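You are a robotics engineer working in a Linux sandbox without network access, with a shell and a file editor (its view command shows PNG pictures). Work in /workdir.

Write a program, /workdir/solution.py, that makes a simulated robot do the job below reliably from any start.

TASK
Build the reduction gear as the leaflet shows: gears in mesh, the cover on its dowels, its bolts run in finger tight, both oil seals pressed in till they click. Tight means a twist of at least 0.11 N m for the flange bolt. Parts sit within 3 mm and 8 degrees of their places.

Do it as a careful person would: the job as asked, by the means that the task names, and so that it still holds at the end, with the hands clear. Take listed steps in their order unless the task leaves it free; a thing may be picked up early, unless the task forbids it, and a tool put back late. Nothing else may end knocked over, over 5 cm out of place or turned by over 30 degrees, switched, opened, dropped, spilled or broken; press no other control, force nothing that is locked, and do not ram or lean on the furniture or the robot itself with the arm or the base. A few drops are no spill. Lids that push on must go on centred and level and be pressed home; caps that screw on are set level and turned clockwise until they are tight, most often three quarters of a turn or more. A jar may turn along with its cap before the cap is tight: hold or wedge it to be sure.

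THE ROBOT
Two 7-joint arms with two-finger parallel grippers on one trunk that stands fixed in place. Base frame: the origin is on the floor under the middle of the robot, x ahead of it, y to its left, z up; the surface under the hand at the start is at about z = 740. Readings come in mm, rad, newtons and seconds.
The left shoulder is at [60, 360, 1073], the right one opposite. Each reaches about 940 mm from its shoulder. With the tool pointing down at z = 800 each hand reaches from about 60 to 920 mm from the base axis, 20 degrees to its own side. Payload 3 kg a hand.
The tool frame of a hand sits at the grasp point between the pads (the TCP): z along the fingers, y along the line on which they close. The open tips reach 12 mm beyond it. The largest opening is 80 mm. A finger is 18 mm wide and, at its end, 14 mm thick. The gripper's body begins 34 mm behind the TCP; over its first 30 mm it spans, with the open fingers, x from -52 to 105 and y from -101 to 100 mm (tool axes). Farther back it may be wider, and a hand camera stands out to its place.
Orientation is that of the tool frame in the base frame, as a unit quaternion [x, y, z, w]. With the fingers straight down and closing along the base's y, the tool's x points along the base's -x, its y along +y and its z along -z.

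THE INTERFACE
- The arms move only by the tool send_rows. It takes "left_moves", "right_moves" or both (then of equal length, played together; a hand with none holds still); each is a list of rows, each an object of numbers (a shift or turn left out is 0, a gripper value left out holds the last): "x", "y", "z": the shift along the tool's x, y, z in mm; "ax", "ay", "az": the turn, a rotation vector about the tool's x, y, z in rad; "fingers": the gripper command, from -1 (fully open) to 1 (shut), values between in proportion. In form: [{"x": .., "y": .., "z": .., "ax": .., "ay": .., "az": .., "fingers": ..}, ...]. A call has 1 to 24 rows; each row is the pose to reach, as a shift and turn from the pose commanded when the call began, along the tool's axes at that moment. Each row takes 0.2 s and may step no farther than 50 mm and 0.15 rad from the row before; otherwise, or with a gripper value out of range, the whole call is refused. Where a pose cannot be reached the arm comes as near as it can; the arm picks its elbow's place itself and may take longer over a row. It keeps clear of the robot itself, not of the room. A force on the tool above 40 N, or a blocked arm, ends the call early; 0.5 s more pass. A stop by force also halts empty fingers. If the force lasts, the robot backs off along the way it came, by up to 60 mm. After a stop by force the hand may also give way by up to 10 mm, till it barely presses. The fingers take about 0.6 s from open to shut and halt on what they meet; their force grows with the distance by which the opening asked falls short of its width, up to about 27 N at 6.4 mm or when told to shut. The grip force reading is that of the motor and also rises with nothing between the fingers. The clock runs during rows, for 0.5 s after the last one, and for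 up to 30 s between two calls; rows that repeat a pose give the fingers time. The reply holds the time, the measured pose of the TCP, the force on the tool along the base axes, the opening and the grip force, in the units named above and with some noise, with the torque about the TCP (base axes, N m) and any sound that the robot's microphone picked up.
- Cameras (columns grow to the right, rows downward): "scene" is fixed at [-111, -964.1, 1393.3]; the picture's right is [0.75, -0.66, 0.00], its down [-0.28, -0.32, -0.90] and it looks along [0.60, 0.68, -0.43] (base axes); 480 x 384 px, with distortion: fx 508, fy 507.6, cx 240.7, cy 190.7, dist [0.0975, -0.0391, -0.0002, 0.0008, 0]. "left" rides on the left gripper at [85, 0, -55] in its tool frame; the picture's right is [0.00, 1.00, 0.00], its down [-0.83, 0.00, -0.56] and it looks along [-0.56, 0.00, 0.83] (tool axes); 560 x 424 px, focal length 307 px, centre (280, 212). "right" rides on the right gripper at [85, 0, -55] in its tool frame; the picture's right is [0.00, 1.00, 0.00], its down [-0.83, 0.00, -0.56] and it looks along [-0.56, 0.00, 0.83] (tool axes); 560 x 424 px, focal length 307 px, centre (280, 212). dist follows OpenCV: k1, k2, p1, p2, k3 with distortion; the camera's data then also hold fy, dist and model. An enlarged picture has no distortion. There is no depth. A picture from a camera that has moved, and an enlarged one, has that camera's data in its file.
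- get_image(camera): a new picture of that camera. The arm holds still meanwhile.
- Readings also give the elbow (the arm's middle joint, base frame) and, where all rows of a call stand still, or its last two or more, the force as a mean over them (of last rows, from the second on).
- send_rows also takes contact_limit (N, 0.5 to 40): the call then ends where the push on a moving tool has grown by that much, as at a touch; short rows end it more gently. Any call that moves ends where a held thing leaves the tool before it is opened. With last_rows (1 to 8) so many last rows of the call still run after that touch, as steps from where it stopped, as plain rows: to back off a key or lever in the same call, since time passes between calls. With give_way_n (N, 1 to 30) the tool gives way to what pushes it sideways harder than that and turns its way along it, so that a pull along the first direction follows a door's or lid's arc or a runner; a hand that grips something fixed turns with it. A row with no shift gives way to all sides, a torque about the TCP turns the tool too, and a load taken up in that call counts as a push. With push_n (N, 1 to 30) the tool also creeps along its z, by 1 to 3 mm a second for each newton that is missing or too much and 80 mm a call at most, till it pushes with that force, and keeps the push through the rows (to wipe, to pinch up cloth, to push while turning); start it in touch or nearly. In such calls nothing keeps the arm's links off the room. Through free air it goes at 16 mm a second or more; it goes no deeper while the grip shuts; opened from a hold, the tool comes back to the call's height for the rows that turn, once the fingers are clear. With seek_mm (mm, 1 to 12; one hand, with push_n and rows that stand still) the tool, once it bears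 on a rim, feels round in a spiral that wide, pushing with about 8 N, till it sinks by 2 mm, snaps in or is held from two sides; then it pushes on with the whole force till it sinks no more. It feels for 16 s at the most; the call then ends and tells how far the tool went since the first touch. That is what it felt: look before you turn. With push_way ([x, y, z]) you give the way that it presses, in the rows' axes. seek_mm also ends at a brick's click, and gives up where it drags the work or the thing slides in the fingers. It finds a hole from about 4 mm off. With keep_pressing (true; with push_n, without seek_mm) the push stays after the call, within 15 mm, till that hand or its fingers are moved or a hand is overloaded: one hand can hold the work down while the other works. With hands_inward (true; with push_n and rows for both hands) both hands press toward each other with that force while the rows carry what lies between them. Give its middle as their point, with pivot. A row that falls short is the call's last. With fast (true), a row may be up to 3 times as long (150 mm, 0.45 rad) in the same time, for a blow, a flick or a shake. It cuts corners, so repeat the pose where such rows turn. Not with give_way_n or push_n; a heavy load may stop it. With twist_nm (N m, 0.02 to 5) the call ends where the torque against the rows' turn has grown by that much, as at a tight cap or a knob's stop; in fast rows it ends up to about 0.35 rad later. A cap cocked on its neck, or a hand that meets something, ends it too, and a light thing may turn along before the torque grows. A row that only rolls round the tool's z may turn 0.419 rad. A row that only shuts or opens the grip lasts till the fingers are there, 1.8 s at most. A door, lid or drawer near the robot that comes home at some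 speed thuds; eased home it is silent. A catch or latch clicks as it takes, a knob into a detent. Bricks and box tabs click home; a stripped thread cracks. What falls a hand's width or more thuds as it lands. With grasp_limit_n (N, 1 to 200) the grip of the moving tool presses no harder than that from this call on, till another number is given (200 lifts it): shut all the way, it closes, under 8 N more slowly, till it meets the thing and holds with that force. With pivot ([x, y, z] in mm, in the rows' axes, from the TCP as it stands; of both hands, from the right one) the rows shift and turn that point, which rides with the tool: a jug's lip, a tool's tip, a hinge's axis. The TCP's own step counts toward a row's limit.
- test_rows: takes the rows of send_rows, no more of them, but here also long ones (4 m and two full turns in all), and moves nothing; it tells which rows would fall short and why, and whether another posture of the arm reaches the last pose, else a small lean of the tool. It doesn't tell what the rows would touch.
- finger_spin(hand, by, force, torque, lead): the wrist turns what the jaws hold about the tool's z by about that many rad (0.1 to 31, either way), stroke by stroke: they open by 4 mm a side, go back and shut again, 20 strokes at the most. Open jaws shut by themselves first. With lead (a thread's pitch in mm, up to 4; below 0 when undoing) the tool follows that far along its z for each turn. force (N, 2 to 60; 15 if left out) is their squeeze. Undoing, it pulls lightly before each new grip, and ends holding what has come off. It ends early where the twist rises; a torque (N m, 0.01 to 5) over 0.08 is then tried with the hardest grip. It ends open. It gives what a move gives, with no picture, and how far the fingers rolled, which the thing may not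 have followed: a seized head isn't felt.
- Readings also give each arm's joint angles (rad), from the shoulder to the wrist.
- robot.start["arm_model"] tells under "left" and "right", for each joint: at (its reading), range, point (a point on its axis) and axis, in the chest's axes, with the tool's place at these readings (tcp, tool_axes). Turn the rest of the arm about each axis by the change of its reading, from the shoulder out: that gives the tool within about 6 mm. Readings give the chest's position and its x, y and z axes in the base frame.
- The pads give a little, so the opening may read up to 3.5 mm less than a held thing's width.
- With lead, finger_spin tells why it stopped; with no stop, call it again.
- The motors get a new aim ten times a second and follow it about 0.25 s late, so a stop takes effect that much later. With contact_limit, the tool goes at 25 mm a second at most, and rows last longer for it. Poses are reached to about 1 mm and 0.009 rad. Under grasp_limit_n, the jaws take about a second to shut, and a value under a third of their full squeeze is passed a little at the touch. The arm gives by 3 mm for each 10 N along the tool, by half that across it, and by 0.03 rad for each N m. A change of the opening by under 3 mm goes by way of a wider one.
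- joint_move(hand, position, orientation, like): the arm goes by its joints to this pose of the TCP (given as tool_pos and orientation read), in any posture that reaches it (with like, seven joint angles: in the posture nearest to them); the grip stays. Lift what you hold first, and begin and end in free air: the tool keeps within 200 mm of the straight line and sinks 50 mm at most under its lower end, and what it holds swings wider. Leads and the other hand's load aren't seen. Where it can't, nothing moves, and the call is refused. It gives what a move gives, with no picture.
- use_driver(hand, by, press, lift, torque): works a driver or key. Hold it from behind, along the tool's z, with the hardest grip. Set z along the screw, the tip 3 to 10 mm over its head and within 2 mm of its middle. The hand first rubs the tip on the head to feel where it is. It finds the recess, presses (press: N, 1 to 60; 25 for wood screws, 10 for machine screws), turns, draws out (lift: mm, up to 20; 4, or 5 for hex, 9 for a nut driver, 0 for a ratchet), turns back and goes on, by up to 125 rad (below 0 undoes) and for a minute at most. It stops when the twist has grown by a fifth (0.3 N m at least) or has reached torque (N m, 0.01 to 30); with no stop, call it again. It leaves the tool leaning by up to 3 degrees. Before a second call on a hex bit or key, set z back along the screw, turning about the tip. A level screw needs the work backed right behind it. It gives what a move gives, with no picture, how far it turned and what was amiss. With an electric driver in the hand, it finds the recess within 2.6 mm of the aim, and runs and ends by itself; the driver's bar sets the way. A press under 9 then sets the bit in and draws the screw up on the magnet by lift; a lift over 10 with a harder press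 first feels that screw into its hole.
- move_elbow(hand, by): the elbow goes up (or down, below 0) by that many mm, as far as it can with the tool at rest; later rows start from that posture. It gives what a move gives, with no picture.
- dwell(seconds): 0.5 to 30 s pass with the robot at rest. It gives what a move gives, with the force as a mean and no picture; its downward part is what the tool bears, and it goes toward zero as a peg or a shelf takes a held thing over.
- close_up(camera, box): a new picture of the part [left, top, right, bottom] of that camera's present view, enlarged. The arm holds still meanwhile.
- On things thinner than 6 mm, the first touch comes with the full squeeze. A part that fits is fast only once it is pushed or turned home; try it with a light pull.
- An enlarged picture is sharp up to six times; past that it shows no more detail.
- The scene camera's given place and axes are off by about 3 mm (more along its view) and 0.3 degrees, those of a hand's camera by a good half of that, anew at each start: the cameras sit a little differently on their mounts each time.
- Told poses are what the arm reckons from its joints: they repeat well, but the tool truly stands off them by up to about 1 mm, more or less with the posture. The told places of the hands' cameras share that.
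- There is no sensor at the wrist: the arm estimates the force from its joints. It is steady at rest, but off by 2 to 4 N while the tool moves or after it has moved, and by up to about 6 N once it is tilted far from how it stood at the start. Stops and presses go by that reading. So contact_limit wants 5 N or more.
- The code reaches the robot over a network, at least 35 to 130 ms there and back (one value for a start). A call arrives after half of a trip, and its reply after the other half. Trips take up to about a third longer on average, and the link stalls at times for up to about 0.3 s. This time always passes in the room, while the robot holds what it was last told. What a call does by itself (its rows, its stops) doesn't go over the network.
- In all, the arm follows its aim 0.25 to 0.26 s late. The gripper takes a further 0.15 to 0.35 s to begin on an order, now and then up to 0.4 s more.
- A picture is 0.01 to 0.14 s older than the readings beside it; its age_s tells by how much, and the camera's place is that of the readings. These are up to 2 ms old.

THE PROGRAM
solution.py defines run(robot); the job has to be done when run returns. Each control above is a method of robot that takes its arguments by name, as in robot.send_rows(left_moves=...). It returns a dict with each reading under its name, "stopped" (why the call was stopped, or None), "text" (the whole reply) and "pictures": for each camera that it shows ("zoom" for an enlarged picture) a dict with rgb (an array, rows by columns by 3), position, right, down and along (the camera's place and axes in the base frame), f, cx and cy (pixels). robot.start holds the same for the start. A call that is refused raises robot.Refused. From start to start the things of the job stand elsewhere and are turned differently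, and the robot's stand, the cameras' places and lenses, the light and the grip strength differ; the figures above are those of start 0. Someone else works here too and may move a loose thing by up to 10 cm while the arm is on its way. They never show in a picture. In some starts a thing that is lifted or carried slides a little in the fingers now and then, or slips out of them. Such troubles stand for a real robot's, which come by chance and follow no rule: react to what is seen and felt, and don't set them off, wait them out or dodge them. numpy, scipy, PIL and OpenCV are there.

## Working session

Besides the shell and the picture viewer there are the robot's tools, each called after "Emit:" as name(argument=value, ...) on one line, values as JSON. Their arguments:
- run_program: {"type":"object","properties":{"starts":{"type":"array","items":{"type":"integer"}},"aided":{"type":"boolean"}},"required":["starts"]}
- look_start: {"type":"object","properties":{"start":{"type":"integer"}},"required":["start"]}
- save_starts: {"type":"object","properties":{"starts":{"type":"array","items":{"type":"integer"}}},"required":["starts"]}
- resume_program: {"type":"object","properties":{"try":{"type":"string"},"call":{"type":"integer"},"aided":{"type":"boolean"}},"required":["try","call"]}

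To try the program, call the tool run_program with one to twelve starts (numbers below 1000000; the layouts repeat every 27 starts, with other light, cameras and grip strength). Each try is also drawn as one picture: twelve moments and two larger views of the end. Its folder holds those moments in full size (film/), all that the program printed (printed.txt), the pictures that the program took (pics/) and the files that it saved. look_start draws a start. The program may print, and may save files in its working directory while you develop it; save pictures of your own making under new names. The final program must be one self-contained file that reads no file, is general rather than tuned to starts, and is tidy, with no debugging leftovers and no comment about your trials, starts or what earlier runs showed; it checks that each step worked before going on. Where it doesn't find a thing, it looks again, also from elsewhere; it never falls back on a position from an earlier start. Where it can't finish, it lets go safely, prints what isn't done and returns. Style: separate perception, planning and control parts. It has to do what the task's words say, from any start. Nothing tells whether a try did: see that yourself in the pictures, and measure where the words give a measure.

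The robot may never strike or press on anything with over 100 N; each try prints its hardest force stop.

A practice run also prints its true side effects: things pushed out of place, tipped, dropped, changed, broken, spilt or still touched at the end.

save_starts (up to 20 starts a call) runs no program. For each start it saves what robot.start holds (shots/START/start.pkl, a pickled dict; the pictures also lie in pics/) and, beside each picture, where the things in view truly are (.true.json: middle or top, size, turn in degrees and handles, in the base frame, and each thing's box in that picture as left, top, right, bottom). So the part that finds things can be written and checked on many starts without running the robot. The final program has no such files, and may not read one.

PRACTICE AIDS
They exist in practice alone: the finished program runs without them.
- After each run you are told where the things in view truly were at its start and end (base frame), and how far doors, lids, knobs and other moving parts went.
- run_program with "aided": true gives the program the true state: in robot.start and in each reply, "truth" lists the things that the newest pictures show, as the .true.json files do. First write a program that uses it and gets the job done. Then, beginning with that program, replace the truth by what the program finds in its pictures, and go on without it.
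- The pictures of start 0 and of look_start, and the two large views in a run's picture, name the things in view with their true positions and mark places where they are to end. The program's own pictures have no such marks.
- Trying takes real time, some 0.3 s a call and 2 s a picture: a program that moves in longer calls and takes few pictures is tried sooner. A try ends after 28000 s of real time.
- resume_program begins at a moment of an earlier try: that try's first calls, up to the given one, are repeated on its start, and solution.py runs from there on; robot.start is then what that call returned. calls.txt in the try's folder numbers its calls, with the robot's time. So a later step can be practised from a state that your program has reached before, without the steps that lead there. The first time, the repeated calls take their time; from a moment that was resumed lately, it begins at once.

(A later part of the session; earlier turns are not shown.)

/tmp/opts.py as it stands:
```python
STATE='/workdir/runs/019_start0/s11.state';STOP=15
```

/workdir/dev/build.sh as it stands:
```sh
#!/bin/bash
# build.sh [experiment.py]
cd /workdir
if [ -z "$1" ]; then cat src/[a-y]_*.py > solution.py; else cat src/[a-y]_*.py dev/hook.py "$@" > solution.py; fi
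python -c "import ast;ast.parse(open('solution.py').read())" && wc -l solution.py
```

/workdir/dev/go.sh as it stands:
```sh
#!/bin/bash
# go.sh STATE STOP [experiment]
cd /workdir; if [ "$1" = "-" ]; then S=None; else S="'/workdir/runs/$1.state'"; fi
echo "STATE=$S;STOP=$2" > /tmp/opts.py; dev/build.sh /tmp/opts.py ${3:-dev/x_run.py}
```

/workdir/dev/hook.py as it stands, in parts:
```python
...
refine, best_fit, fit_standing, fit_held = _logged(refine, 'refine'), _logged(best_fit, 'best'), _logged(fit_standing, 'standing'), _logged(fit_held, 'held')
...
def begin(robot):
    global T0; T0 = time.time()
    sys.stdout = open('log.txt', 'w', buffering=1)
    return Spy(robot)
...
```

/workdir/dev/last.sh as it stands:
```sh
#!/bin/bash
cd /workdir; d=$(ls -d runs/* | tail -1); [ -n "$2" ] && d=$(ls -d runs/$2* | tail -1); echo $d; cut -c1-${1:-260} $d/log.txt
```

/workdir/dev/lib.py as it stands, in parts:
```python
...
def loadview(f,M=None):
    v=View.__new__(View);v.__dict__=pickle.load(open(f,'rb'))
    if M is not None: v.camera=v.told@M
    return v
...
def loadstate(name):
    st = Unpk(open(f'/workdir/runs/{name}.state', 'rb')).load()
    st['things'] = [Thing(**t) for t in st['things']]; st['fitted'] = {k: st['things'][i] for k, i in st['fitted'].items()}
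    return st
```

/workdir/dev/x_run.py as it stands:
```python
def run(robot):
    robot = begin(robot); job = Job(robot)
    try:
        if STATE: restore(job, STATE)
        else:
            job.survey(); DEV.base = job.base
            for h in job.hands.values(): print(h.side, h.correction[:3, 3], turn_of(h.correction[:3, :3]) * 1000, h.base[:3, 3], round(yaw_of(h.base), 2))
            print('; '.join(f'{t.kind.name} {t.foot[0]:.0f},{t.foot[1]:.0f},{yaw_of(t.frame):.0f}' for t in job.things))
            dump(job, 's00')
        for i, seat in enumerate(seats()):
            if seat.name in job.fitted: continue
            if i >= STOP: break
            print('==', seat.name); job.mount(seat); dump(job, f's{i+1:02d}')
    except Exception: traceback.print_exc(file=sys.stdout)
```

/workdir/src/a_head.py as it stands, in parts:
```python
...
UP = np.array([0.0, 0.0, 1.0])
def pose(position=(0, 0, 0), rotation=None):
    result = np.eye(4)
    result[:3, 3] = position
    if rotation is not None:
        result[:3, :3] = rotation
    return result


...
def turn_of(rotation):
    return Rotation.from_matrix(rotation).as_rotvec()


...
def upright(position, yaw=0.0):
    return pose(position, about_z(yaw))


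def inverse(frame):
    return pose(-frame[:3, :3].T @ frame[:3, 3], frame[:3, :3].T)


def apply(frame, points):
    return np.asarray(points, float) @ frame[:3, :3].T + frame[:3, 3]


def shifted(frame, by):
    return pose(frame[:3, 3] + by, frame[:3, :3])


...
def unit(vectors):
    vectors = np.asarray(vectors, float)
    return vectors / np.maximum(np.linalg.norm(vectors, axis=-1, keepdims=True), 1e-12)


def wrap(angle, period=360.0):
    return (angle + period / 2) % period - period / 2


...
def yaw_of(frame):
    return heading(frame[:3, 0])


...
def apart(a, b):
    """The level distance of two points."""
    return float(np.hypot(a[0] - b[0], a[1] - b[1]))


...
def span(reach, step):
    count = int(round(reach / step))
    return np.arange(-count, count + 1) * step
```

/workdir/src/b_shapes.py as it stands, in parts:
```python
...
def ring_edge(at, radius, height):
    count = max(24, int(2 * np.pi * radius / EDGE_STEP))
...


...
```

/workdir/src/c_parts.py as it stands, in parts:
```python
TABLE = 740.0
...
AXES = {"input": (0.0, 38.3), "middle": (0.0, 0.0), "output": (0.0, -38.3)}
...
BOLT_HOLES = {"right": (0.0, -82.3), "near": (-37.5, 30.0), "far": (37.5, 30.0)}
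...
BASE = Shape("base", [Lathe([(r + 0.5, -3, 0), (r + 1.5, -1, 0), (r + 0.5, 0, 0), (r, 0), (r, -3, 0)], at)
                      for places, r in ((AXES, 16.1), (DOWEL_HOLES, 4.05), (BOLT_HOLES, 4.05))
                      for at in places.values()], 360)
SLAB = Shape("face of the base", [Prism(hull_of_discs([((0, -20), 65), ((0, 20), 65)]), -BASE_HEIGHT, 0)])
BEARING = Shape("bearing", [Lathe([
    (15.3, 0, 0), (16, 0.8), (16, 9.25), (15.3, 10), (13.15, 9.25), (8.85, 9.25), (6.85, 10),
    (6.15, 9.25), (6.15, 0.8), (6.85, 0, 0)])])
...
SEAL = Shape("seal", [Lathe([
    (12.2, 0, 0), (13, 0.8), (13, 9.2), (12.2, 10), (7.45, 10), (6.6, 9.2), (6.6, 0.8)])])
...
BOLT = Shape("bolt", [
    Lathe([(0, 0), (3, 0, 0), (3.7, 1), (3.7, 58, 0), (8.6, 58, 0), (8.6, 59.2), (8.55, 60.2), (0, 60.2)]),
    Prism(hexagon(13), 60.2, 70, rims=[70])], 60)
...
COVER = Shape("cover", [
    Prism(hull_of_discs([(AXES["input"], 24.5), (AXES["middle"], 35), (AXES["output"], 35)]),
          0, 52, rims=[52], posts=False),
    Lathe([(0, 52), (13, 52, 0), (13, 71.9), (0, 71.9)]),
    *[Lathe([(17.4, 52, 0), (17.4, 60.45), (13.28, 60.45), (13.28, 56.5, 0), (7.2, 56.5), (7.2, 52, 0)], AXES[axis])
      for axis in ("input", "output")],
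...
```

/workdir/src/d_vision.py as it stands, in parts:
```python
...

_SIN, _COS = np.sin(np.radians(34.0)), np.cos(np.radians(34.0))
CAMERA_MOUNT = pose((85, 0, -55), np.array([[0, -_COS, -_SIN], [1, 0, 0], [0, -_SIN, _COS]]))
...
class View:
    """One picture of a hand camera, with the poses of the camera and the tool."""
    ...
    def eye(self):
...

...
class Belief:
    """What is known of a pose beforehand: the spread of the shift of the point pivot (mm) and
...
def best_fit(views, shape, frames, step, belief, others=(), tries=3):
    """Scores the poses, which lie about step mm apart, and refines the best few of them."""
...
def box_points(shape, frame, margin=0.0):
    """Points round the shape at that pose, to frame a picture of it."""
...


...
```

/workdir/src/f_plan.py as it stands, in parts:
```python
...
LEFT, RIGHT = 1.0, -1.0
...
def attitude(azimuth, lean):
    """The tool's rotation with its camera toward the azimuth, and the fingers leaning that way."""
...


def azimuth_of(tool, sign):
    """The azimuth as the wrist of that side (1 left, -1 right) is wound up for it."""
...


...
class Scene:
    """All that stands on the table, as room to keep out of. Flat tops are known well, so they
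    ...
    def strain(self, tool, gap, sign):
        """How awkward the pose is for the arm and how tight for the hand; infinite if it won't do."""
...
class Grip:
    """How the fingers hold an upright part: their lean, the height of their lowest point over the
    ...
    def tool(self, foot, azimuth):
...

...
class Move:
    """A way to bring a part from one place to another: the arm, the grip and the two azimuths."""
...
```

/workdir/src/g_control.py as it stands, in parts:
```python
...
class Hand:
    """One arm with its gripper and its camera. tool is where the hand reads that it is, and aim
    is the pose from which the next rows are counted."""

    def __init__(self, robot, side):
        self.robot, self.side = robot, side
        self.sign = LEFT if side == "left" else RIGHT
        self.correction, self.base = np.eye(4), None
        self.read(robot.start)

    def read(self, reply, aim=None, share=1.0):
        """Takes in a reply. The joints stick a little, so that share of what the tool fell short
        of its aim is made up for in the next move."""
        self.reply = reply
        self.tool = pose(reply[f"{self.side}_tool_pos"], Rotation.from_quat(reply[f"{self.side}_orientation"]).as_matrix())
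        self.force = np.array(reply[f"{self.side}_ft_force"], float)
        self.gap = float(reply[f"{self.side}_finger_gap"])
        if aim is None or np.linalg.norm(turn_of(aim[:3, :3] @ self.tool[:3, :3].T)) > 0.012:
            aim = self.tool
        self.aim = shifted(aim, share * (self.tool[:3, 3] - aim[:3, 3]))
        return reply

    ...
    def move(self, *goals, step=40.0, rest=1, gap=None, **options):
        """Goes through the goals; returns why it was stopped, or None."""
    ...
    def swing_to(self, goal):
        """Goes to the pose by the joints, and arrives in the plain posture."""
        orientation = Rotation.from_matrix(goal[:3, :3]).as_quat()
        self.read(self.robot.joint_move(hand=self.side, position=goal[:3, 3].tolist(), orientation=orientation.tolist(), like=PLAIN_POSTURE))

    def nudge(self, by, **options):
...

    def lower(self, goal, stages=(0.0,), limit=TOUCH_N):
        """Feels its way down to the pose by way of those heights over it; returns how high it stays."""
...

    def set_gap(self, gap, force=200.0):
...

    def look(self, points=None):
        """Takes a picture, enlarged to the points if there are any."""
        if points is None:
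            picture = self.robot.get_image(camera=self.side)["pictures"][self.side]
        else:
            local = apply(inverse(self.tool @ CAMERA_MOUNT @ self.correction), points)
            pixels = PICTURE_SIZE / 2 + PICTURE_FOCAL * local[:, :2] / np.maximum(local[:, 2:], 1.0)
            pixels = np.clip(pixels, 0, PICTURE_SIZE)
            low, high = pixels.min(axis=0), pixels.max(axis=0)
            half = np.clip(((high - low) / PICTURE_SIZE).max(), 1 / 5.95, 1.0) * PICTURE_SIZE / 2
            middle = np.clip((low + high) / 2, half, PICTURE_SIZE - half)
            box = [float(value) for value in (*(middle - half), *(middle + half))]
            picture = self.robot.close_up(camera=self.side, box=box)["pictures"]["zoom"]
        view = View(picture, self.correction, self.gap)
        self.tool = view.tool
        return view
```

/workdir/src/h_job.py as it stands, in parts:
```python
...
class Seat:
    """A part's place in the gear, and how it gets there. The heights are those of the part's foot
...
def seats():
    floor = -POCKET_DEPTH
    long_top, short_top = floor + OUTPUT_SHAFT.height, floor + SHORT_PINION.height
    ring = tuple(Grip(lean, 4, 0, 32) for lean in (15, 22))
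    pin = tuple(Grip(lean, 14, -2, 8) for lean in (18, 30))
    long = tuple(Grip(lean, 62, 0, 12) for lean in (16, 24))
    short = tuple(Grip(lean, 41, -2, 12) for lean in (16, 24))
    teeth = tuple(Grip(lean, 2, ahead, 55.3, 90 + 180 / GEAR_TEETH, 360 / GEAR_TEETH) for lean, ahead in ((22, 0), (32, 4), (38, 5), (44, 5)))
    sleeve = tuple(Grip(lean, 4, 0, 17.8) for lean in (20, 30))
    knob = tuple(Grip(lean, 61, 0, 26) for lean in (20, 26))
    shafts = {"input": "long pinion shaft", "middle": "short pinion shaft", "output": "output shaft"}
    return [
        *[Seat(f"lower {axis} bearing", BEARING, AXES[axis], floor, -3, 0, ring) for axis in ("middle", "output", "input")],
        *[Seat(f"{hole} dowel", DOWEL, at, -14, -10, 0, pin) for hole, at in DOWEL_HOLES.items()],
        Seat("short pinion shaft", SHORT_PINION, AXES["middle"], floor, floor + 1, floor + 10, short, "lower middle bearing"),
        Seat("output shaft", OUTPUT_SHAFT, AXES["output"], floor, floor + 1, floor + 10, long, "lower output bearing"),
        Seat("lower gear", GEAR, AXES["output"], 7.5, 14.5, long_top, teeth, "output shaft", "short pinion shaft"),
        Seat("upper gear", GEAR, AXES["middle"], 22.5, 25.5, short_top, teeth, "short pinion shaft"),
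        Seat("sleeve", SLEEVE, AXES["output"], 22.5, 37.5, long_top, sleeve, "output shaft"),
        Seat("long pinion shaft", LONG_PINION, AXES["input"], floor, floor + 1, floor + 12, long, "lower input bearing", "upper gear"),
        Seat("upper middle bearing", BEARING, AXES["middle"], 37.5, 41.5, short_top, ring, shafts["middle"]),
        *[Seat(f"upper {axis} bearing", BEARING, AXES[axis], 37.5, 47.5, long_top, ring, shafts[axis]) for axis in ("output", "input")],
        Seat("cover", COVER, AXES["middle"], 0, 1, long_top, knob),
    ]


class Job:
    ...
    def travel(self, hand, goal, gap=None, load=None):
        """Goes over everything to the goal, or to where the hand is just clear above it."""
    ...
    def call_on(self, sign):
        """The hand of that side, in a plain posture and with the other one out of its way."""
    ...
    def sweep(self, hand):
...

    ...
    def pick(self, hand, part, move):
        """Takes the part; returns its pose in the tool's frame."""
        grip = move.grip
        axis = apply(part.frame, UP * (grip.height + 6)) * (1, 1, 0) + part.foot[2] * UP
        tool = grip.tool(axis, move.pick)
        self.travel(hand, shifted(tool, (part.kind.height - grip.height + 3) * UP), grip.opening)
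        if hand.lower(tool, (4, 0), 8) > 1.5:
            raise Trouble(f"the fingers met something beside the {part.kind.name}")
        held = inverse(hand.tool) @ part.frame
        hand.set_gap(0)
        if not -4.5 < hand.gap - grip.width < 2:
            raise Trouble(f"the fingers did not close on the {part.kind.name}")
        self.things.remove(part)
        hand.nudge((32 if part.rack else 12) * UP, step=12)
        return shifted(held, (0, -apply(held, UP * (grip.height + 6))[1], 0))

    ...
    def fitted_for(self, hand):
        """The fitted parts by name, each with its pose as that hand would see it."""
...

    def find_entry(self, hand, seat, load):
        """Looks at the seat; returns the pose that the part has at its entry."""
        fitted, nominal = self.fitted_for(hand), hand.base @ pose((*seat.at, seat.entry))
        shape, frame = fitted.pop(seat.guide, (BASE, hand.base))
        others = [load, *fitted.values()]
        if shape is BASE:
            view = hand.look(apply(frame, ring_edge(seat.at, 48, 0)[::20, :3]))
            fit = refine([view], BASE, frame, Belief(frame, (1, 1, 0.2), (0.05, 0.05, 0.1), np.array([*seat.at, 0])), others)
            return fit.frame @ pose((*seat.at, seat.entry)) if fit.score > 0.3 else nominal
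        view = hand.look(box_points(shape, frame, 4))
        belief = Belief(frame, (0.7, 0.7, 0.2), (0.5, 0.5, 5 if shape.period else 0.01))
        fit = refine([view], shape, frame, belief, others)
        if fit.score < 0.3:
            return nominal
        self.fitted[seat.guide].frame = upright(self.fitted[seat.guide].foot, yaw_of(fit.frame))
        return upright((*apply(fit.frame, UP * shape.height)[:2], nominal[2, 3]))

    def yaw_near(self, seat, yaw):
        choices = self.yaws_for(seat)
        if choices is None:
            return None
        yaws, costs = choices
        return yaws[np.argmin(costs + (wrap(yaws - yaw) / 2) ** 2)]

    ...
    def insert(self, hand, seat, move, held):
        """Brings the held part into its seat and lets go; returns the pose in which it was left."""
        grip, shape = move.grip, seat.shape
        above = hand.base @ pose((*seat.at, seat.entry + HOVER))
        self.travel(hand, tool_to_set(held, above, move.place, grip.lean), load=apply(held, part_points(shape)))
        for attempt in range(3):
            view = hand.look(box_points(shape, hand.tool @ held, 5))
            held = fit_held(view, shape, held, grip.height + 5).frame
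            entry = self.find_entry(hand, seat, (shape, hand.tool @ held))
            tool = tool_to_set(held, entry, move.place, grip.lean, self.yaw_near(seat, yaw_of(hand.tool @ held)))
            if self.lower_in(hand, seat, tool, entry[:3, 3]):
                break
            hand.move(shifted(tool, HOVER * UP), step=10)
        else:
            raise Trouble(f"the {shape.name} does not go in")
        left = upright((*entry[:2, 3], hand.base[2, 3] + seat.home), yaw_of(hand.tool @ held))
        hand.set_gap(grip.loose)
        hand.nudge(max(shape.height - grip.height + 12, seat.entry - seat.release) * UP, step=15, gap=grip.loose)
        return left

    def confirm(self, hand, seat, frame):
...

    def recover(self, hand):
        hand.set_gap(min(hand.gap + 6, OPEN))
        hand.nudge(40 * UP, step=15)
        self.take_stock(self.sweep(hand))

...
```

```bash
cd /workdir; dev/last.sh 220
```

```text
runs/020_start0
== upper middle bearing
  v0281_0 standing bearing 0.83 [-88.71 245.45 -23.31] yaw -0.1 tilt [-0.02  0.02]
  plan left strain 22.9 lean 15 pick 6 place -48
  284 lower err [ 0.2  -0.24 -0.24] F [ 0.7 -0.7  1.7]
  285 gap 0 -> 30.4 gf 26.9 F [ 0.7 -0.7  1.8]
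  v0288_1 held bearing 0.82 moved [-0.45 -0.04 -0.11] turned [-0.24  0.16  0.  ] gap 30.4
  v0289_2 refine short pinion shaft 0.68 [ 0.44 -0.38 -4.9 ] yaw -10.9 tilt [-0.38  0.57]
  293 lower err [-0.2  -0.07  0.13] F [3.1 0.4 1.6]
  294 gap 36.0 -> 36.3 gf 0.1 F [2.6 0.4 2. ]
  v0296_3 best bearing 0.76 [ 0.01  0.   36.1 ] yaw -53.9 tilt [-0.91  0.06]
STATE s12 call 297 t 449.2 wall 42
== upper output bearing
  v0299_4 standing bearing 0.87 [-107.29  181.07  -23.71] yaw -0.0 tilt [-0.03  0.04]
  plan left strain 22.9 lean 15 pick 0 place -20
  302 lower err [ 0.08 -0.03  0.1 ] F [2.  0.6 1.1]
  303 gap 0 -> 30.8 gf 27.2 F [1.9 0.6 1.2]
  v0306_5 held bearing 0.78 moved [-0.24 -0.01  0.35] turned [-0.09  0.09  0.  ] gap 30.8
  v0307_6 refine output shaft 0.02 [ -0.04 -38.4   -5.  ] yaw -10.6 tilt [0.   0.02]
  311 lower err [ 0.13 -0.06 -0.16] F [-0.4  1.9  1.3]
  312 gap 36.0 -> 35.9 gf 0.0 F [-0.6  1.8  1.2]
  v0314_7 best bearing 0.11 [ -0.02 -38.33  36.77] yaw -19.6 tilt [ 0.29 -0.27]
STATE s13 call 315 t 473.8 wall 83
== upper input bearing
  v0317_8 standing bearing 0.85 [-201.69  311.71  -23.5 ] yaw -0.0 tilt [ 0.01 -0.03]
  plan left strain 22.2 lean 15 pick 12 place -8
  320 lower err [-0.12 -0.56  0.4 ] F [1.4 1.4 2. ]
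  321 gap 0 -> 30.4 gf 26.6 F [1.3 1.3 1.6]
  v0324_9 held bearing 0.77 moved [-0.64  0.04 -0.77] turned [-0.07 -0.02 -0.  ] gap 30.0
  v0325_10 refine long pinion shaft 0.63 [-0.52 38.86 -4.91] yaw -13.2 tilt [0.13 0.02]
  329 lower err [ 0.47 -0.12  0.43] F [2.  0.1 1.5]
  330 gap 36.0 -> 35.9 gf 0.1 F [1.8 0.1 1.9]
  v0332_11 best bearing 0.82 [ 0.11 38.43 38.38] yaw -19.8 tilt [ 0.35 -0.16]
STATE s14 call 333 t 499.0 wall 125
== cover
  v0336_12 standing cover 0.82 [  40.74 -240.11  -23.46] yaw 2.5 tilt [-0.02  0.01]
  plan right strain 28.8 lean 26 pick -40 place -42
  339 lower err [-0.45 -0.16 -0.05] F [-0.2  1.  -1.1]
  340 gap 0 -> 27.7 gf 27.3 F [-0.4  1.1 -1.2]
  v0343_13 held cover 0.73 moved [-1.16 -0.11 -0.5 ] turned [ 0.36 -0.14  0.02] gap 27.7
  v0344_14 refine base 0.97 [-0.21 -0.2   0.01] yaw -0.0 tilt [-0. -0.]
  348 lower err [-0.26  0.05 14.75] F [-0.2  1.4 -5.5]
  349 lower err [-0.36 -0.35 13.45] F [-0.6  1.  -5.7]
  v0351_15 held cover 0.71 moved [-0.13  0.05 -2.66] turned [ 1.94 -7.86 -5.21] gap 27.3
  v0352_16 refine base 0.98 [-0.33  0.01  0.01] yaw 0.0 tilt [-0. -0.]
  356 lower err [-0.88 -0.36 12.94] F [-1.1 -0.2 -5.9]
  357 lower err [-0.18 -0.06 12.04] F [-0.6  0.1 -4.9]
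  v0359_17 held cover 0.73 moved [ 0.55 -0.01  0.09] turned [-0.31 -6.83 -2.16] gap 27.3
  v0360_18 refine base 0.74 [-0.29  0.21  0.  ] yaw 0.0 tilt [-0. -0.]
  364 lower err [ 0.15 -0.24  2.15] F [ 0.   0.1 -3.1]
  365 lower err [ 0.05 -0.14  2.05] F [ 0.7 -1.4  1.2]
Traceback (most recent call last):
  File "solution.py", line 1571, in run
    print('==', seat.name); job.mount(seat); dump(job, f's{i+1:02d}')
                            ~~~~~~~~~^^^^^^
  File "solution.py", line 1454, in mount
    return self.confirm(hand, seat, self.insert(hand, seat, move, held))
                                    ~~~~~~~~~~~^^^^^^^^^^^^^^^^^^^^^^^^
  File "solution.py", line 1421, in insert
    raise Trouble(f"the {shape.name} does not go in")
<run_path>.Trouble: the cover does not go in
```

View /workdir/runs/020_start0/film.png

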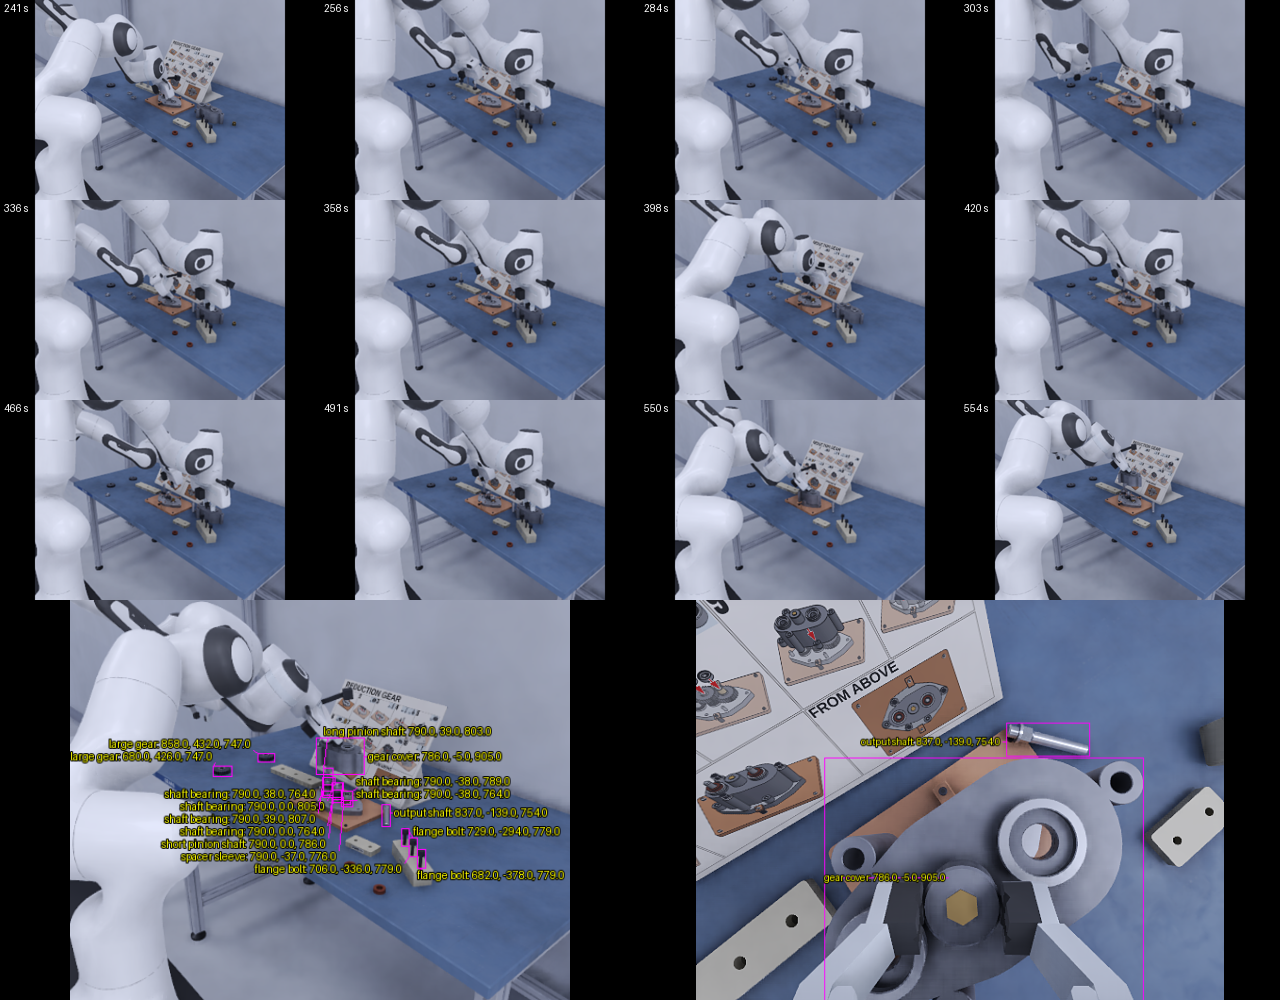

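```bash
cd /workdir; cat runs/020_start0/printed.txt | head; paste <(sed -n '176,225p' runs/019_start0/calls.txt) <(sed -n '176,225p' runs/020_start0/calls.txt) | cut -c1-100; head -3 runs/020_start0/calls.txt; wc -l runs/0{19,20}_start0/calls.txt
```

```text
176 272.4 s send_rows	176 272.6 s send_rows
177 273.6 s send_rows	177 273.9 s send_rows
178 273.7 s close_up	178 274.0 s close_up
179 275.0 s dwell	179 275.2 s dwell
180 277.5 s send_rows	180 277.7 s send_rows
181 277.6 s close_up	181 277.8 s close_up
182 279.7 s send_rows	182 279.9 s send_rows
183 281.7 s send_rows	183 281.9 s send_rows
184 282.7 s send_rows	184 283.0 s send_rows
185 283.9 s send_rows	185 284.2 s send_rows
186 285.4 s send_rows	186 285.6 s send_rows
187 289.0 s send_rows	187 289.3 s send_rows
188 289.1 s close_up	188 289.4 s close_up
189 289.4 s close_up	189 289.7 s close_up
190 290.9 s send_rows	190 291.1 s send_rows
191 292.2 s send_rows	191 292.4 s send_rows
192 293.2 s send_rows	192 293.4 s send_rows
193 294.6 s send_rows	193 294.6 s send_rows
194 295.9 s send_rows	194 295.9 s send_rows
195 297.3 s send_rows	195 297.3 s send_rows
196 297.4 s close_up	196 297.4 s close_up
197 298.7 s dwell	197 298.7 s dwell
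198 303.4 s send_rows	198 303.4 s send_rows
199 303.5 s close_up	199 303.5 s close_up
200 306.7 s send_rows	200 306.7 s send_rows
201 308.4 s send_rows	201 308.4 s send_rows
202 309.4 s send_rows	202 309.4 s send_rows
203 310.9 s send_rows	203 311.0 s send_rows
204 312.1 s send_rows	204 312.3 s send_rows
205 317.7 s send_rows	205 317.8 s send_rows
206 319.3 s send_rows	206 319.5 s send_rows
207 319.4 s close_up	207 319.6 s close_up
208 319.7 s close_up	208 319.9 s close_up
209 321.2 s send_rows	209 321.3 s send_rows
210 322.4 s send_rows	210 322.6 s send_rows
211 323.4 s send_rows	211 323.6 s send_rows
212 327.2 s send_rows	212 327.2 s send_rows
213 328.4 s send_rows	213 328.2 s send_rows
214 329.4 s send_rows	214 329.3 s send_rows
215 330.4 s send_rows	215 330.3 s send_rows
216 331.7 s send_rows	216 331.5 s send_rows
217 332.7 s send_rows	217 332.5 s send_rows
218 333.7 s send_rows	218 333.6 s send_rows
219 334.9 s send_rows	219 334.8 s send_rows
220 336.2 s send_rows	220 336.4 s send_rows
221 338.0 s send_rows	221 338.4 s send_rows
222 338.1 s close_up	222 338.5 s close_up
223 339.4 s dwell	223 339.8 s dwell
224 343.9 s send_rows	224 344.2 s send_rows
225 344.1 s close_up	225 344.3 s close_up
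1 3.2 s send_rows
2 6.4 s send_rows
3 9.7 s send_rows
  279 runs/019_start0/calls.txt
  366 runs/020_start0/calls.txt
  645 total
```

```bash
cd /workdir; cat > /tmp/t.py <<'E'
import sys;sys.path.insert(0,'/workdir/dev')
from lib import *
st=loadstate('019_start0/s11');B={'l':st['hands'][1.0][1],'r':st['hands'][-1.0][1]}
print({k:v[:3,3] for k,v in B.items()})
def free(v,S,fr,others=(),piv=np.zeros(3)):
    f=refine([v],S,fr,Belief(fr,(5,5,5),(.01,.01,.3 if S.period else .01),piv),others,reaches=(8,6,4,3,2,2,2,2));return f
for run,f,h,S,p in (('017','v0060_1','l',BEARING,(-182.9,151.8,-24)),('017','v0105_11','l',BEARING,(-23.4,178.4,-24)),('017','v0079_5','r',BEARING,(-170.5,63.15,-24)),
   ('017','v0075_4','l',BEARING,(0,0,-5)),('017','v0101_10','r',BEARING,(0,-38.3,-5)),('017','v0120_14','l',BEARING,(0,38.3,-5)),
   ('017','v0075_4','l',BASE,(0,0,0)),('017','v0101_10','r',BASE,(0,0,0)),
   ('017','v0068_3','l',BASE,(0,0,0)),('017','v0087_7','r',BASE,(0,0,0)),('017','v0113_13','l',BASE,(0,0,0)),('017','v0132_17','r',BASE,(0,0,0)),('017','v0150_21','r',BASE,(0,0,0)),('020','v0344_14','r',BASE,(0,0,0)),
   ('019','v0171_2','l',BEARING,(0,0,-5)),('019','v0189_6','l',BEARING,(0,-38.3,-5))):
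    v=loadview(f'runs/{run}_start0/{f}.pkl');fr=B[h]@pose(p);fit=free(v,S,fr,[(SLAB,B[h])] if S is BEARING and p[2]>-10 else ())
    d=fit.frame[:3,3]-fr[:3,3];ray=unit(v.eye-fr[:3,3])
    print(f,h,S.name,round(fit.score,2),d,'ray',ray,'dist',round(np.linalg.norm(v.eye-fr[:3,3])),'f',round(v.focal))
E
python /tmp/t.py; python - <<'E'
import json,glob
for f in sorted(glob.glob('/workdir/runs/019_start0/pics/*.json'))[:2]: print(f,open(f).read()[:900])
E
```

```text
{'l': array([789.52,  -0.04, 764.38]), 'r': array([788.81,   1.2 , 763.87])}
v0060_1 l bearing 0.88 [-0.02 -0.04  0.62] ray [0.   0.01 1.  ] dist 129 f 836
v0105_11 l bearing 0.4 [-0.42  0.61  0.7 ] ray [0.02 0.02 1.  ] dist 128 f 839
v0079_5 r bearing 0.42 [ 0.37 -0.62  0.09] ray [ 0.01 -0.02  1.  ] dist 132 f 858
v0075_4 l bearing 0.78 [0.49 0.1  0.78] ray [ 0.52 -0.11  0.85] dist 133 f 1185
v0101_10 r bearing 0.83 [-0.22 -0.07 -0.3 ] ray [ 0.37 -0.36  0.86] dist 131 f 1177
v0120_14 l bearing 0.82 [-0.02  0.21  0.74] ray [0.38 0.37 0.85] dist 133 f 1185
v0075_4 l base 0.53 [ 0.54 -0.08  0.73] ray [ 0.54 -0.11  0.84] dist 129 f 1185
v0101_10 r base 0.48 [ 0.29 -0.65  0.97] ray [ 0.33 -0.59  0.74] dist 146 f 1177
v0068_3 l base 0.83 [ 0.73 -0.37  0.66] ray [ 0.5  -0.1   0.86] dist 137 f 674
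v0087_7 r base 0.57 [ 0.06 -0.09 -0.09] ray [ 0.31 -0.57  0.76] dist 154 f 662
v0113_13 l base 0.59 [0.25 0.28 0.67] ray [0.32 0.57 0.76] dist 154 f 667
v0132_17 r base 0.86 [ 0.24 -0.24  0.07] ray [0.22 0.55 0.81] dist 180 f 676
v0150_21 r base 0.69 [-0.3   0.05 -0.45] ray [ 0.15 -0.28  0.95] dist 139 f 709
v0344_14 r base 0.1 [-0.15 -0.48  0.97] ray [ 0.15 -0.12  0.98] dist 275 f 1243
v0171_2 l bearing 0.69 [0.32 0.14 0.77] ray [ 0.38 -0.07  0.92] dist 179 f 1674
v0189_6 l bearing 0.64 [-0.03 -0.02  0.57] ray [ 0.33 -0.07  0.94] dist 198 f 1829
/workdir/runs/019_start0/pics/197_zoom.json {"position": [833.1, 172.9, 917.1], "right": [0.2589, -0.9659, -0.003], "down": [-0.9176, -0.2469, 0.3118], "along": [-0.3019, -0.0779, -0.9501], "f": 933.4, "cx": 275.7, "cy": 516.0, "age_s": 0.026}
/workdir/runs/019_start0/pics/205_zoom.json {"position": [856.3, -13.8, 925.0], "right": [-0.2056, -0.9786, 0.0065], "down": [-0.9297, 0.1975, 0.3108], "along": [-0.3055, 0.0579, -0.9505], "f": 715.4, "cx": 273.5, "cy": -36.7, "age_s": 0.029}
```

```bash
cd /workdir; cat > /tmp/t.py <<'E'
import sys;sys.path.insert(0,'/workdir/dev')
from lib import *
for st in range(8):
    s=pickle.load(open(f'shots/{st}/start.pkl','rb'))
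    for side in ('left','right'):
        v=View(s['pictures'][side]);T=pose(s[side+'_tool_pos'],Rotation.from_quat(s[side+'_orientation']).as_matrix())
        m=inverse(T)@v.told
        print(st,side,m[:3,3],np.degrees(turn_of(m[:3,:3]@CAMERA_MOUNT[:3,:3].T)),v.focal,v.centre,s[side+'_orientation'], [k for k in s['pictures'][side] if k not in('rgb','position','right','down','along','f','cx','cy')])
E
python /tmp/t.py
```

```text
0 left [ 85.1   0.3 -55.1] [-0.04 -0.12  0.05] 307.4 [279.5 211.5] [0.0, 1.0, 0.0, 0.0] ['age_s']
0 right [ 85.8    0.28 -54.7 ] [ 0.01 -0.13  0.08] 307.4 [279.5 211.5] [-0.001, 1.0, 0.001, 0.0] ['age_s']
1 left [ 84.69   0.31 -54.87] [-0.09 -0.19 -0.02] 307.4 [279.5 211.5] [0.0, 1.0, 0.001, 0.001] ['age_s']
1 right [ 85.51   0.37 -54.53] [-0.03 -0.24 -0.02] 307.4 [279.5 211.5] [-0.001, 1.0, 0.0, -0.001] ['age_s']
2 left [ 85.1   -0.16 -55.  ] [ 0.04 -0.18  0.02] 307.4 [279.5 211.5] [0.001, 1.0, 0.001, 0.0] ['age_s']
2 right [ 84.31  -0.3  -54.53] [ 0.01 -0.27 -0.03] 307.4 [279.5 211.5] [0.0, 1.0, 0.0, -0.001] ['age_s']
3 left [ 84.8   0.3 -54.9] [-0.02 -0.18  0.06] 307.4 [279.5 211.5] [0.0, 1.0, 0.0, 0.0] ['age_s']
3 right [ 84.49   0.4  -55.07] [-0.06 -0.19  0.11] 307.4 [279.5 211.5] [0.0, 1.0, 0.0, 0.001] ['age_s']
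4 left [ 84.99   0.1  -54.87] [ 0.07 -0.18 -0.02] 307.4 [279.5 211.5] [0.0, 1.0, 0.0, 0.001] ['age_s']
4 right [ 84.9   0.2 -54.8] [ 0.03 -0.18 -0.1 ] 307.4 [279.5 211.5] [0.0, 1.0, 0.0, 0.0] ['age_s']
5 left [ 85.4   0.  -54.7] [ 0.05 -0.23  0.01] 307.4 [279.5 211.5] [0.0, 1.0, 0.0, 0.0] ['age_s']
5 right [ 84.8  -0.4 -54.5] [ 0.07 -0.27  0.07] 307.4 [279.5 211.5] [0.0, 1.0, 0.0, 0.0] ['age_s']
6 left [ 84.9    0.13 -55.  ] [ 0.01 -0.13 -0.03] 307.4 [279.5 211.5] [0.001, 1.0, 0.0, 0.0] ['age_s']
6 right [ 86.2   0.2 -54.6] [-0.   -0.17  0.05] 307.4 [279.5 211.5] [0.0, 1.0, 0.0, 0.0] ['age_s']
7 left [ 84.8   -0.24 -55.  ] [-0.08 -0.27 -0.06] 307.4 [279.5 211.5] [-0.001, 1.0, -0.001, 0.0] ['age_s']
7 right [ 85.11   0.77 -54.73] [-0.01 -0.31  0.  ] 307.4 [279.5 211.5] [-0.001, 1.0, 0.0, -0.001] ['age_s']
```

```bash
cd /workdir; cat > dev/x_post.py <<'E'
def run(robot):
    robot = begin(robot); job = Job(robot)
    h = job.hands[RIGHT]; l = job.hands[LEFT]
    l.move(pose((540, 330, TABLE + 270), attitude(90, 10)))
    for p, az, lean in (((540, -330, 1010), -130, 0), ((540, -330, 1010), -90, 10), ((700, -330, 900), -45, 10), ((700, -330, 900), 0, 10), ((700, -330, 900), 0, 35), ((760, -30, 900), 45, 30), ((760, -30, 900), 45, 30)):
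        h.move(pose(p, attitude(az, lean))); T = h.tool
        r = robot.get_image(camera='right'); v = View(r['pictures']['right'])
        d = inverse(T) @ v.tool
        print(az, lean, 'tool', d[:3, 3], 'base', v.tool[:3, 3] - T[:3, 3], np.degrees(turn_of(d[:3, :3])), r.get('right_tool_pos'), T[:3, 3])
    print(r['text'][:600]); r = robot.close_up(camera='right', box=[100, 100, 300, 250]); print(r['text'][:600], list(r))
E
dev/go.sh - 0 dev/x_post.py
```

```text
1568 solution.py
```

Emit:
run_program(starts=[6])

```text
start 6: the program ran to its end; ended at 18 s after 16 calls; force stops 0; side effects: none; picture: runs/021_start6/film.png
truly, at the start (base frame, mm): shaft bearing middle [609.0, 153.0, 745.0], turned -97.0 degrees; shaft bearing middle [630.0, 95.0, 745.0], turned -109.0 degrees; shaft bearing middle [707.0, 153.0, 745.0], turned -85.0 degrees; shaft bearing middle [691.0, 225.0, 745.0], turned -115.0 degrees; shaft bearing middle [569.0, 217.0, 745.0], turned -92.0 degrees; shaft bearing middle [725.0, 299.0, 745.0], turned -90.0 degrees; long pinion shaft middle [807.0, 315.0, 788.0], turned -72.0 degrees; short pinion shaft middle [845.0, 197.0, 771.0], turned -72.0 degrees; output shaft middle [826.0, 256.0, 788.0], turned -72.0 degrees; large gear middle [625.0, 389.0, 747.0], turned -127.0 degrees; large gear middle [832.0, 442.0, 747.0], turned -112.0 degrees; spacer sleeve middle [874.0, -410.0, 747.0], turned -104.0 degrees; gear cover middle [842.0, -264.0, 776.0], turned -82.0 degrees; dowel pin middle [681.0, -181.0, 758.0], turned -62.0 degrees; dowel pin middle [701.0, -220.0, 758.0], turned -62.0 degrees; flange bolt middle [735.0, -315.0, 779.0], turned -100.0 degrees
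truly, at the end (base frame, mm): shaft bearing middle [609.0, 153.0, 745.0], turned -97.0 degrees; shaft bearing middle [630.0, 95.0, 745.0], turned -109.0 degrees; shaft bearing middle [707.0, 153.0, 745.0], turned -85.0 degrees; shaft bearing middle [691.0, 225.0, 745.0], turned -115.0 degrees; shaft bearing middle [569.0, 217.0, 745.0], turned -92.0 degrees; shaft bearing middle [725.0, 299.0, 745.0], turned -90.0 degrees; long pinion shaft middle [807.0, 315.0, 788.0], turned -72.0 degrees; short pinion shaft middle [845.0, 197.0, 771.0], turned -72.0 degrees; output shaft middle [826.0, 256.0, 788.0], turned -72.0 degrees; large gear middle [625.0, 389.0, 747.0], turned -127.0 degrees; large gear middle [832.0, 442.0, 747.0], turned -112.0 degrees; gear cover middle [842.0, -264.0, 776.0], turned -82.0 degrees; flange bolt middle [727.0, -362.0, 779.0], turned -100.0 degrees; dowel holder middle [691.0, -201.0, 746.0], turned -62.0 degrees; leaflet middle [1034.0, 111.0, 873.0], turned -100.0 degrees; shaft holder middle [826.0, 256.0, 747.0], turned -72.0 degrees
```

```bash
cd /workdir; dev/last.sh 420
```

```text
runs/021_start6
-130 0 tool [0.02 0.71 0.14] base [-0.55  0.44 -0.15] [-0.05 -0.1  -0.02] None [ 539.3 -330.2 1010.4]
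-90 10 tool [-0.23  0.8   0.01] base [-0.8   0.22 -0.05] [-0.1  -0.27 -0.01] None [ 540.3 -329.6 1009.7]
-45 10 tool [-0.82  0.38 -0.35] base [-0.88  0.35  0.2 ] [-0.07 -0.22 -0.06] None [ 699.7 -330.3  899.7]
0 10 tool [-0.95 -0.2  -0.19] base [-0.97  0.21  0.02] [ 0.04 -0.21  0.01] None [ 699.7 -330.2  899.8]
0 35 tool [-0.56 -0.02 -0.56] base [-0.78  0.02  0.13] [-0.04 -0.23  0.07] None [ 699.8 -329.5  900.1]
45 30 tool [-1.05 -0.14 -0.34] base [-0.86 -0.66 -0.23] [-0.02 -0.21  0.02] None [760.5 -29.7 900.9]
45 30 tool [-0.97 -0.2  -0.38] base [-0.87 -0.59 -0.15] [ 0.05 -0.29 -0.03] None [760.4 -29.8 900.7]
taken
2.80 times; it has an f, cx and cy of its own ['stopped', 'text', '2.80 times; it has an f, cx and cy of its own', 'pictures']
```

```bash
cd /workdir; python - <<'E'
p='src/d_vision.py';s=open(p).read()
s=s.replace("np.radians(34.0)","np.radians(34.2)")
open(p,'w').write(s)
p='src/g_control.py';s=open(p).read()
s=s.replace("""        self.correction, self.base = np.eye(4), None
""","""        self.correction, self.base, self.offset = np.eye(4), None, np.zeros(3)
""")
s=s.replace("""        self.tool = pose(reply[f"{self.side}_tool_pos"], Rotation""","""        self.tool = pose(reply[f"{self.side}_tool_pos"] + self.offset, Rotation""")
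s=s.replace("""position=goal[:3, 3].tolist()""","""position=(goal[:3, 3] - self.offset).tolist()""")
s=s.replace("""        self.tool = view.tool
        return view""","""        drift = view.tool[:3, 3] - self.tool[:3, 3]
        self.tool, self.aim, self.offset = view.tool, shifted(self.aim, drift), self.offset + drift
        return view""")
s=s.replace('''    is the pose from which the next rows are counted."""''','''    is the pose from which the next rows are counted. Both are told as the camera's data tell
    them, which stand off the arm's own readings by offset."""''')
open(p,'w').write(s)

p='src/f_plan.py';s=open(p).read()
s+='''

def plan_stance(things, feet, grips, gap, sweep=(0.0,), signs=(LEFT, RIGHT)):
    """The least awkward arm, grip and azimuth for work on a fitted part. The hand must have room
    with the part's foot at each of the feet, and turned by each angle of the sweep."""
    scene, circle, stances = Scene(things), span(180, 5), []
    for (rank, grip), sign in product(enumerate(grips), signs):
        strains = np.max([[scene.strain(grip.tool(foot, azimuth), gap, sign) for azimuth in circle[1:]] for foot in feet], axis=0)
        worst = np.max([np.roll(strains, -round(angle / 5)) for angle in sweep], axis=0)
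        stances.append(Move(worst.min() + 3 * rank, None, sign, grip, None, circle[1:][worst.argmin()]))
    best = min(stances, key=lambda stance: stance.strain)
    return best if best.strain < np.inf else None
'''
open(p,'w').write(s)

p='src/h_job.py';s=open(p).read()
s=s.replace('''    knob = ''','''    head = tuple(Grip(lean, 61.5, 0, 13, 90, 60) for lean in (10, 20, 28))
    lip = tuple(Grip(lean, 4, 0, 26) for lean in (15, 25))
    knob = ''')
s=s.replace('''0, 1, long_top, knob),
''','''0, 1, long_top, knob),
        *[Seat(f"{hole} bolt", BOLT, at, -6, 0.5, 52, head, "cover") for hole, at in BOLT_HOLES.items()],
        *[Seat(f"{axis} seal", SEAL, AXES[axis], 56.5, 61.5, long_top, lip, shafts[axis]) for axis in ("output", "input")],
''')
a=s.index("    def find_entry(");b=s.index("    def yaw_near(")
s=s[:a]+'''    def find_entry(self, hand, seat, load):
        """Looks at the seat; returns the pose that the part has at its entry."""
        fitted, nominal = self.fitted_for(hand), hand.base @ pose((*seat.at, seat.entry))
        shape, frame = fitted.pop(seat.guide, (BASE, hand.base))
        mouth = apply(inverse(frame), nominal[:3, 3])
        if shape in (BASE, COVER):
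            pivot = np.array([*mouth[:2], min(mouth[2], shape.height)])
            view = hand.look(apply(frame, pivot + ring_edge((0, 0), 48, 0)[::20, :3]))
            belief = Belief(frame, (1, 1, 0.6), (0.05, 0.05, 0.1), pivot)
        else:
            view = hand.look(box_points(shape, frame, 4))
            belief = Belief(frame, (0.7, 0.7, 0.6), (0.5, 0.5, 5 if shape.period else 0.01))
        fit = refine([view], shape, frame, belief, [load, *fitted.values()])
        return pose(apply(fit.frame, mouth), nominal[:3, :3]) if fit.score > 0.3 else nominal

'''+s[b:]
s=s.replace("""        left = upright((*entry[:2, 3], hand.base[2, 3] + seat.home), yaw_of(hand.tool @ held))""","""        left = upright(entry[:3, 3] + (seat.home - seat.entry) * UP, yaw_of(hand.tool @ held))""")
s=s.replace("        hand.set_gap(0)\n        if not -4.5","        hand.set_gap(0, 8 if part.kind is SEAL else 200)\n        if not -4.5")
s=s.replace('''    def recover(self''','''    def run_in(self, seat):
        """Turns the bolt a sixth of a turn at a time, about its own axis, till it is tight."""
        bolt = self.fitted[seat.name]
        feet = [apply(self.base, (*seat.at, height)) for height in (seat.release, seat.home)]
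        stance = plan_stance([thing for thing in self.things if thing is not bolt], feet, seat.grips, 22, span(30, 15))
        print('stance', stance)
        hand, grip = self.call_on(stance.sign), stance.grip
        frame = hand.base @ upright((*seat.at, 0), yaw_of(bolt.frame))
        self.travel(hand, shifted(grip.tool(frame[:3, 3], stance.place), 22 * UP), 22)
        view = hand.look(box_points(BOLT, frame, 4)[-12:])
        guesses = [frame @ upright(rise * UP, yaw) for rise in np.arange(-8, 3, 1.0) for yaw in span(30, 3)]
        fit = best_fit([view], BOLT, guesses, 1, Belief(frame, (0.5, 0.5, 5), (0.3, 0.3, 100), UP * 65), [self.fitted_for(hand)["cover"]])
        foot = apply(fit.frame, UP * 65) - UP * 65
        start = stance.place + wrap(yaw_of(fit.frame) + grip.phase - stance.place, 60)
        hand.move(shifted(grip.tool(foot, start), 12 * UP))
        hand.lower(grip.tool(foot, start), (4, 0))
        for stroke in range(45):
            hand.set_gap(0)
            foot = foot - (start - stance.place + 30) / 360 * 1.25 * UP
            before = np.array(hand.reply[f"{hand.side}_torque"])
            stopped = hand.move(grip.tool(foot, stance.place - 30), twist_nm=0.25)
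            print(stroke, hand.gap, hand.force, before, hand.reply[f"{hand.side}_torque"], round(azimuth_of(hand.tool, hand.sign)), (hand.tool - grip.tool(foot, 0))[:3, 3])
            hand.set_gap(22)
            if stopped:
                break
            start = stance.place + 30
            hand.move(grip.tool(foot, start))
        hand.nudge(22 * UP, step=10)
        self.things.remove(bolt)
        self.confirm(hand, seat, upright((*foot[:2], hand.base[2, 3] + seat.home)))

    def press(self, seat, force):
        part = self.fitted[seat.name]
        grips = [Grip(lean, seat.shape.height, 12 * np.sin(np.radians(lean)) - 9 * np.cos(np.radians(lean)), 15) for lean in (8, 16, 24)]
        others = [thing for thing in self.things if thing is not part and apart(thing.foot, part.foot) > 2 or thing.kind is COVER]
        stance = plan_stance(others, [apply(self.base, (*seat.at, seat.home))], grips, 16)
        print('stance', stance)
        hand = self.call_on(stance.sign)
        entry = hand.base @ pose((*seat.at, seat.entry))
        tool = stance.grip.tool(entry[:3, 3] + (seat.home - seat.entry) * UP, stance.place)
        self.travel(hand, shifted(tool, 30 * UP), 16)
        hand.lower(tool, (22, 16, 0))
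        for k in range(5):
            hand.lower(shifted(tool, -2 * UP), limit=8)
            if hand.force[2] > force:
                break
        hand.nudge(30 * UP, step=10)
        self.things.remove(part)
        self.confirm(hand, seat, hand.base @ pose((*seat.at, seat.home)))

    def recover(self''')
s=s.replace("""            return self.confirm(hand, seat, self.insert(hand, seat, move, held))
""","""            self.confirm(hand, seat, self.insert(hand, seat, move, held))
            if seat.shape is BOLT:
                self.run_in(seat)
            if seat.shape is SEAL:
                self.press(seat, 25)
            return
""")
open(p,'w').write(s)
p='dev/x_run.py';s=open(p).read()
s=s.replace("if seat.name in job.fitted: continue","if seat.name in job.fitted or i in globals().get('SKIP', ()): continue")
open(p,'w').write(s)
E
sed -i 's/^echo "STATE=$S;STOP=$2"/echo "STATE=$S;STOP=$2;SKIP=[$SKIP]"/' dev/go.sh
SKIP=0,2,5,7,8,9,10,11,12,13,19 dev/go.sh - 20
```

```text
1643 solution.py
```

Emit:
run_program(starts=[0])

```text
start 0: the program ran to its end; ended at 267 s after 169 calls; force stops 0; side effects: none; picture: runs/022_start0/film.png
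truly, at the start (base frame, mm): shaft bearing middle [620.0, 62.0, 745.0], turned -61.0 degrees; shaft bearing middle [682.0, 181.0, 745.0], turned -107.0 degrees; shaft bearing middle [765.0, 180.0, 745.0], turned -81.0 degrees; shaft bearing middle [700.0, 246.0, 745.0], turned -123.0 degrees; shaft bearing middle [587.0, 311.0, 745.0], turned -123.0 degrees; shaft bearing middle [625.0, 213.0, 745.0], turned -109.0 degrees; long pinion shaft middle [826.0, 296.0, 788.0], turned -86.0 degrees; short pinion shaft middle [835.0, 173.0, 771.0], turned -86.0 degrees; output shaft middle [830.0, 235.0, 788.0], turned -86.0 degrees; large gear middle [680.0, 426.0, 747.0], turned -55.0 degrees; large gear middle [858.0, 432.0, 747.0], turned -112.0 degrees; spacer sleeve middle [868.0, -373.0, 747.0], turned -71.0 degrees; gear cover middle [828.0, -247.0, 776.0], turned -88.0 degrees; dowel pin middle [683.0, -183.0, 758.0], turned -85.0 degrees; dowel pin middle [687.0, -226.0, 758.0], turned -85.0 degrees; flange bolt middle [729.0, -294.0, 779.0], turned -119.0 degrees
truly, at the end (base frame, mm): shaft bearing middle [790.0, -38.0, 764.0], turned -77.0 degrees; shaft bearing middle [682.0, 181.0, 745.0], turned -107.0 degrees; shaft bearing middle [765.0, 180.0, 745.0], turned -81.0 degrees; shaft bearing middle [700.0, 246.0, 745.0], turned -123.0 degrees; shaft bearing middle [587.0, 311.0, 745.0], turned -123.0 degrees; shaft bearing middle [625.0, 213.0, 745.0], turned -109.0 degrees; long pinion shaft middle [826.0, 296.0, 788.0], turned -86.0 degrees; short pinion shaft middle [835.0, 173.0, 771.0], turned -86.0 degrees; output shaft middle [790.0, -38.0, 803.0], turned -105.0 degrees; large gear middle [680.0, 426.0, 747.0], turned -55.0 degrees; large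 gear middle [858.0, 432.0, 747.0], turned -112.0 degrees; spacer sleeve middle [868.0, -373.0, 747.0], turned -71.0 degrees; gear cover middle [926.0, -258.0, 776.0], turned -84.0 degrees; dowel pin middle [790.0, 71.0, 764.0], turned -72.0 degrees; dowel pin middle [746.0, -20.0, 764.0], turned -96.0 degrees; flange bolt middle [729.0, -294.0, 779.0], turned -119.0 degrees
```

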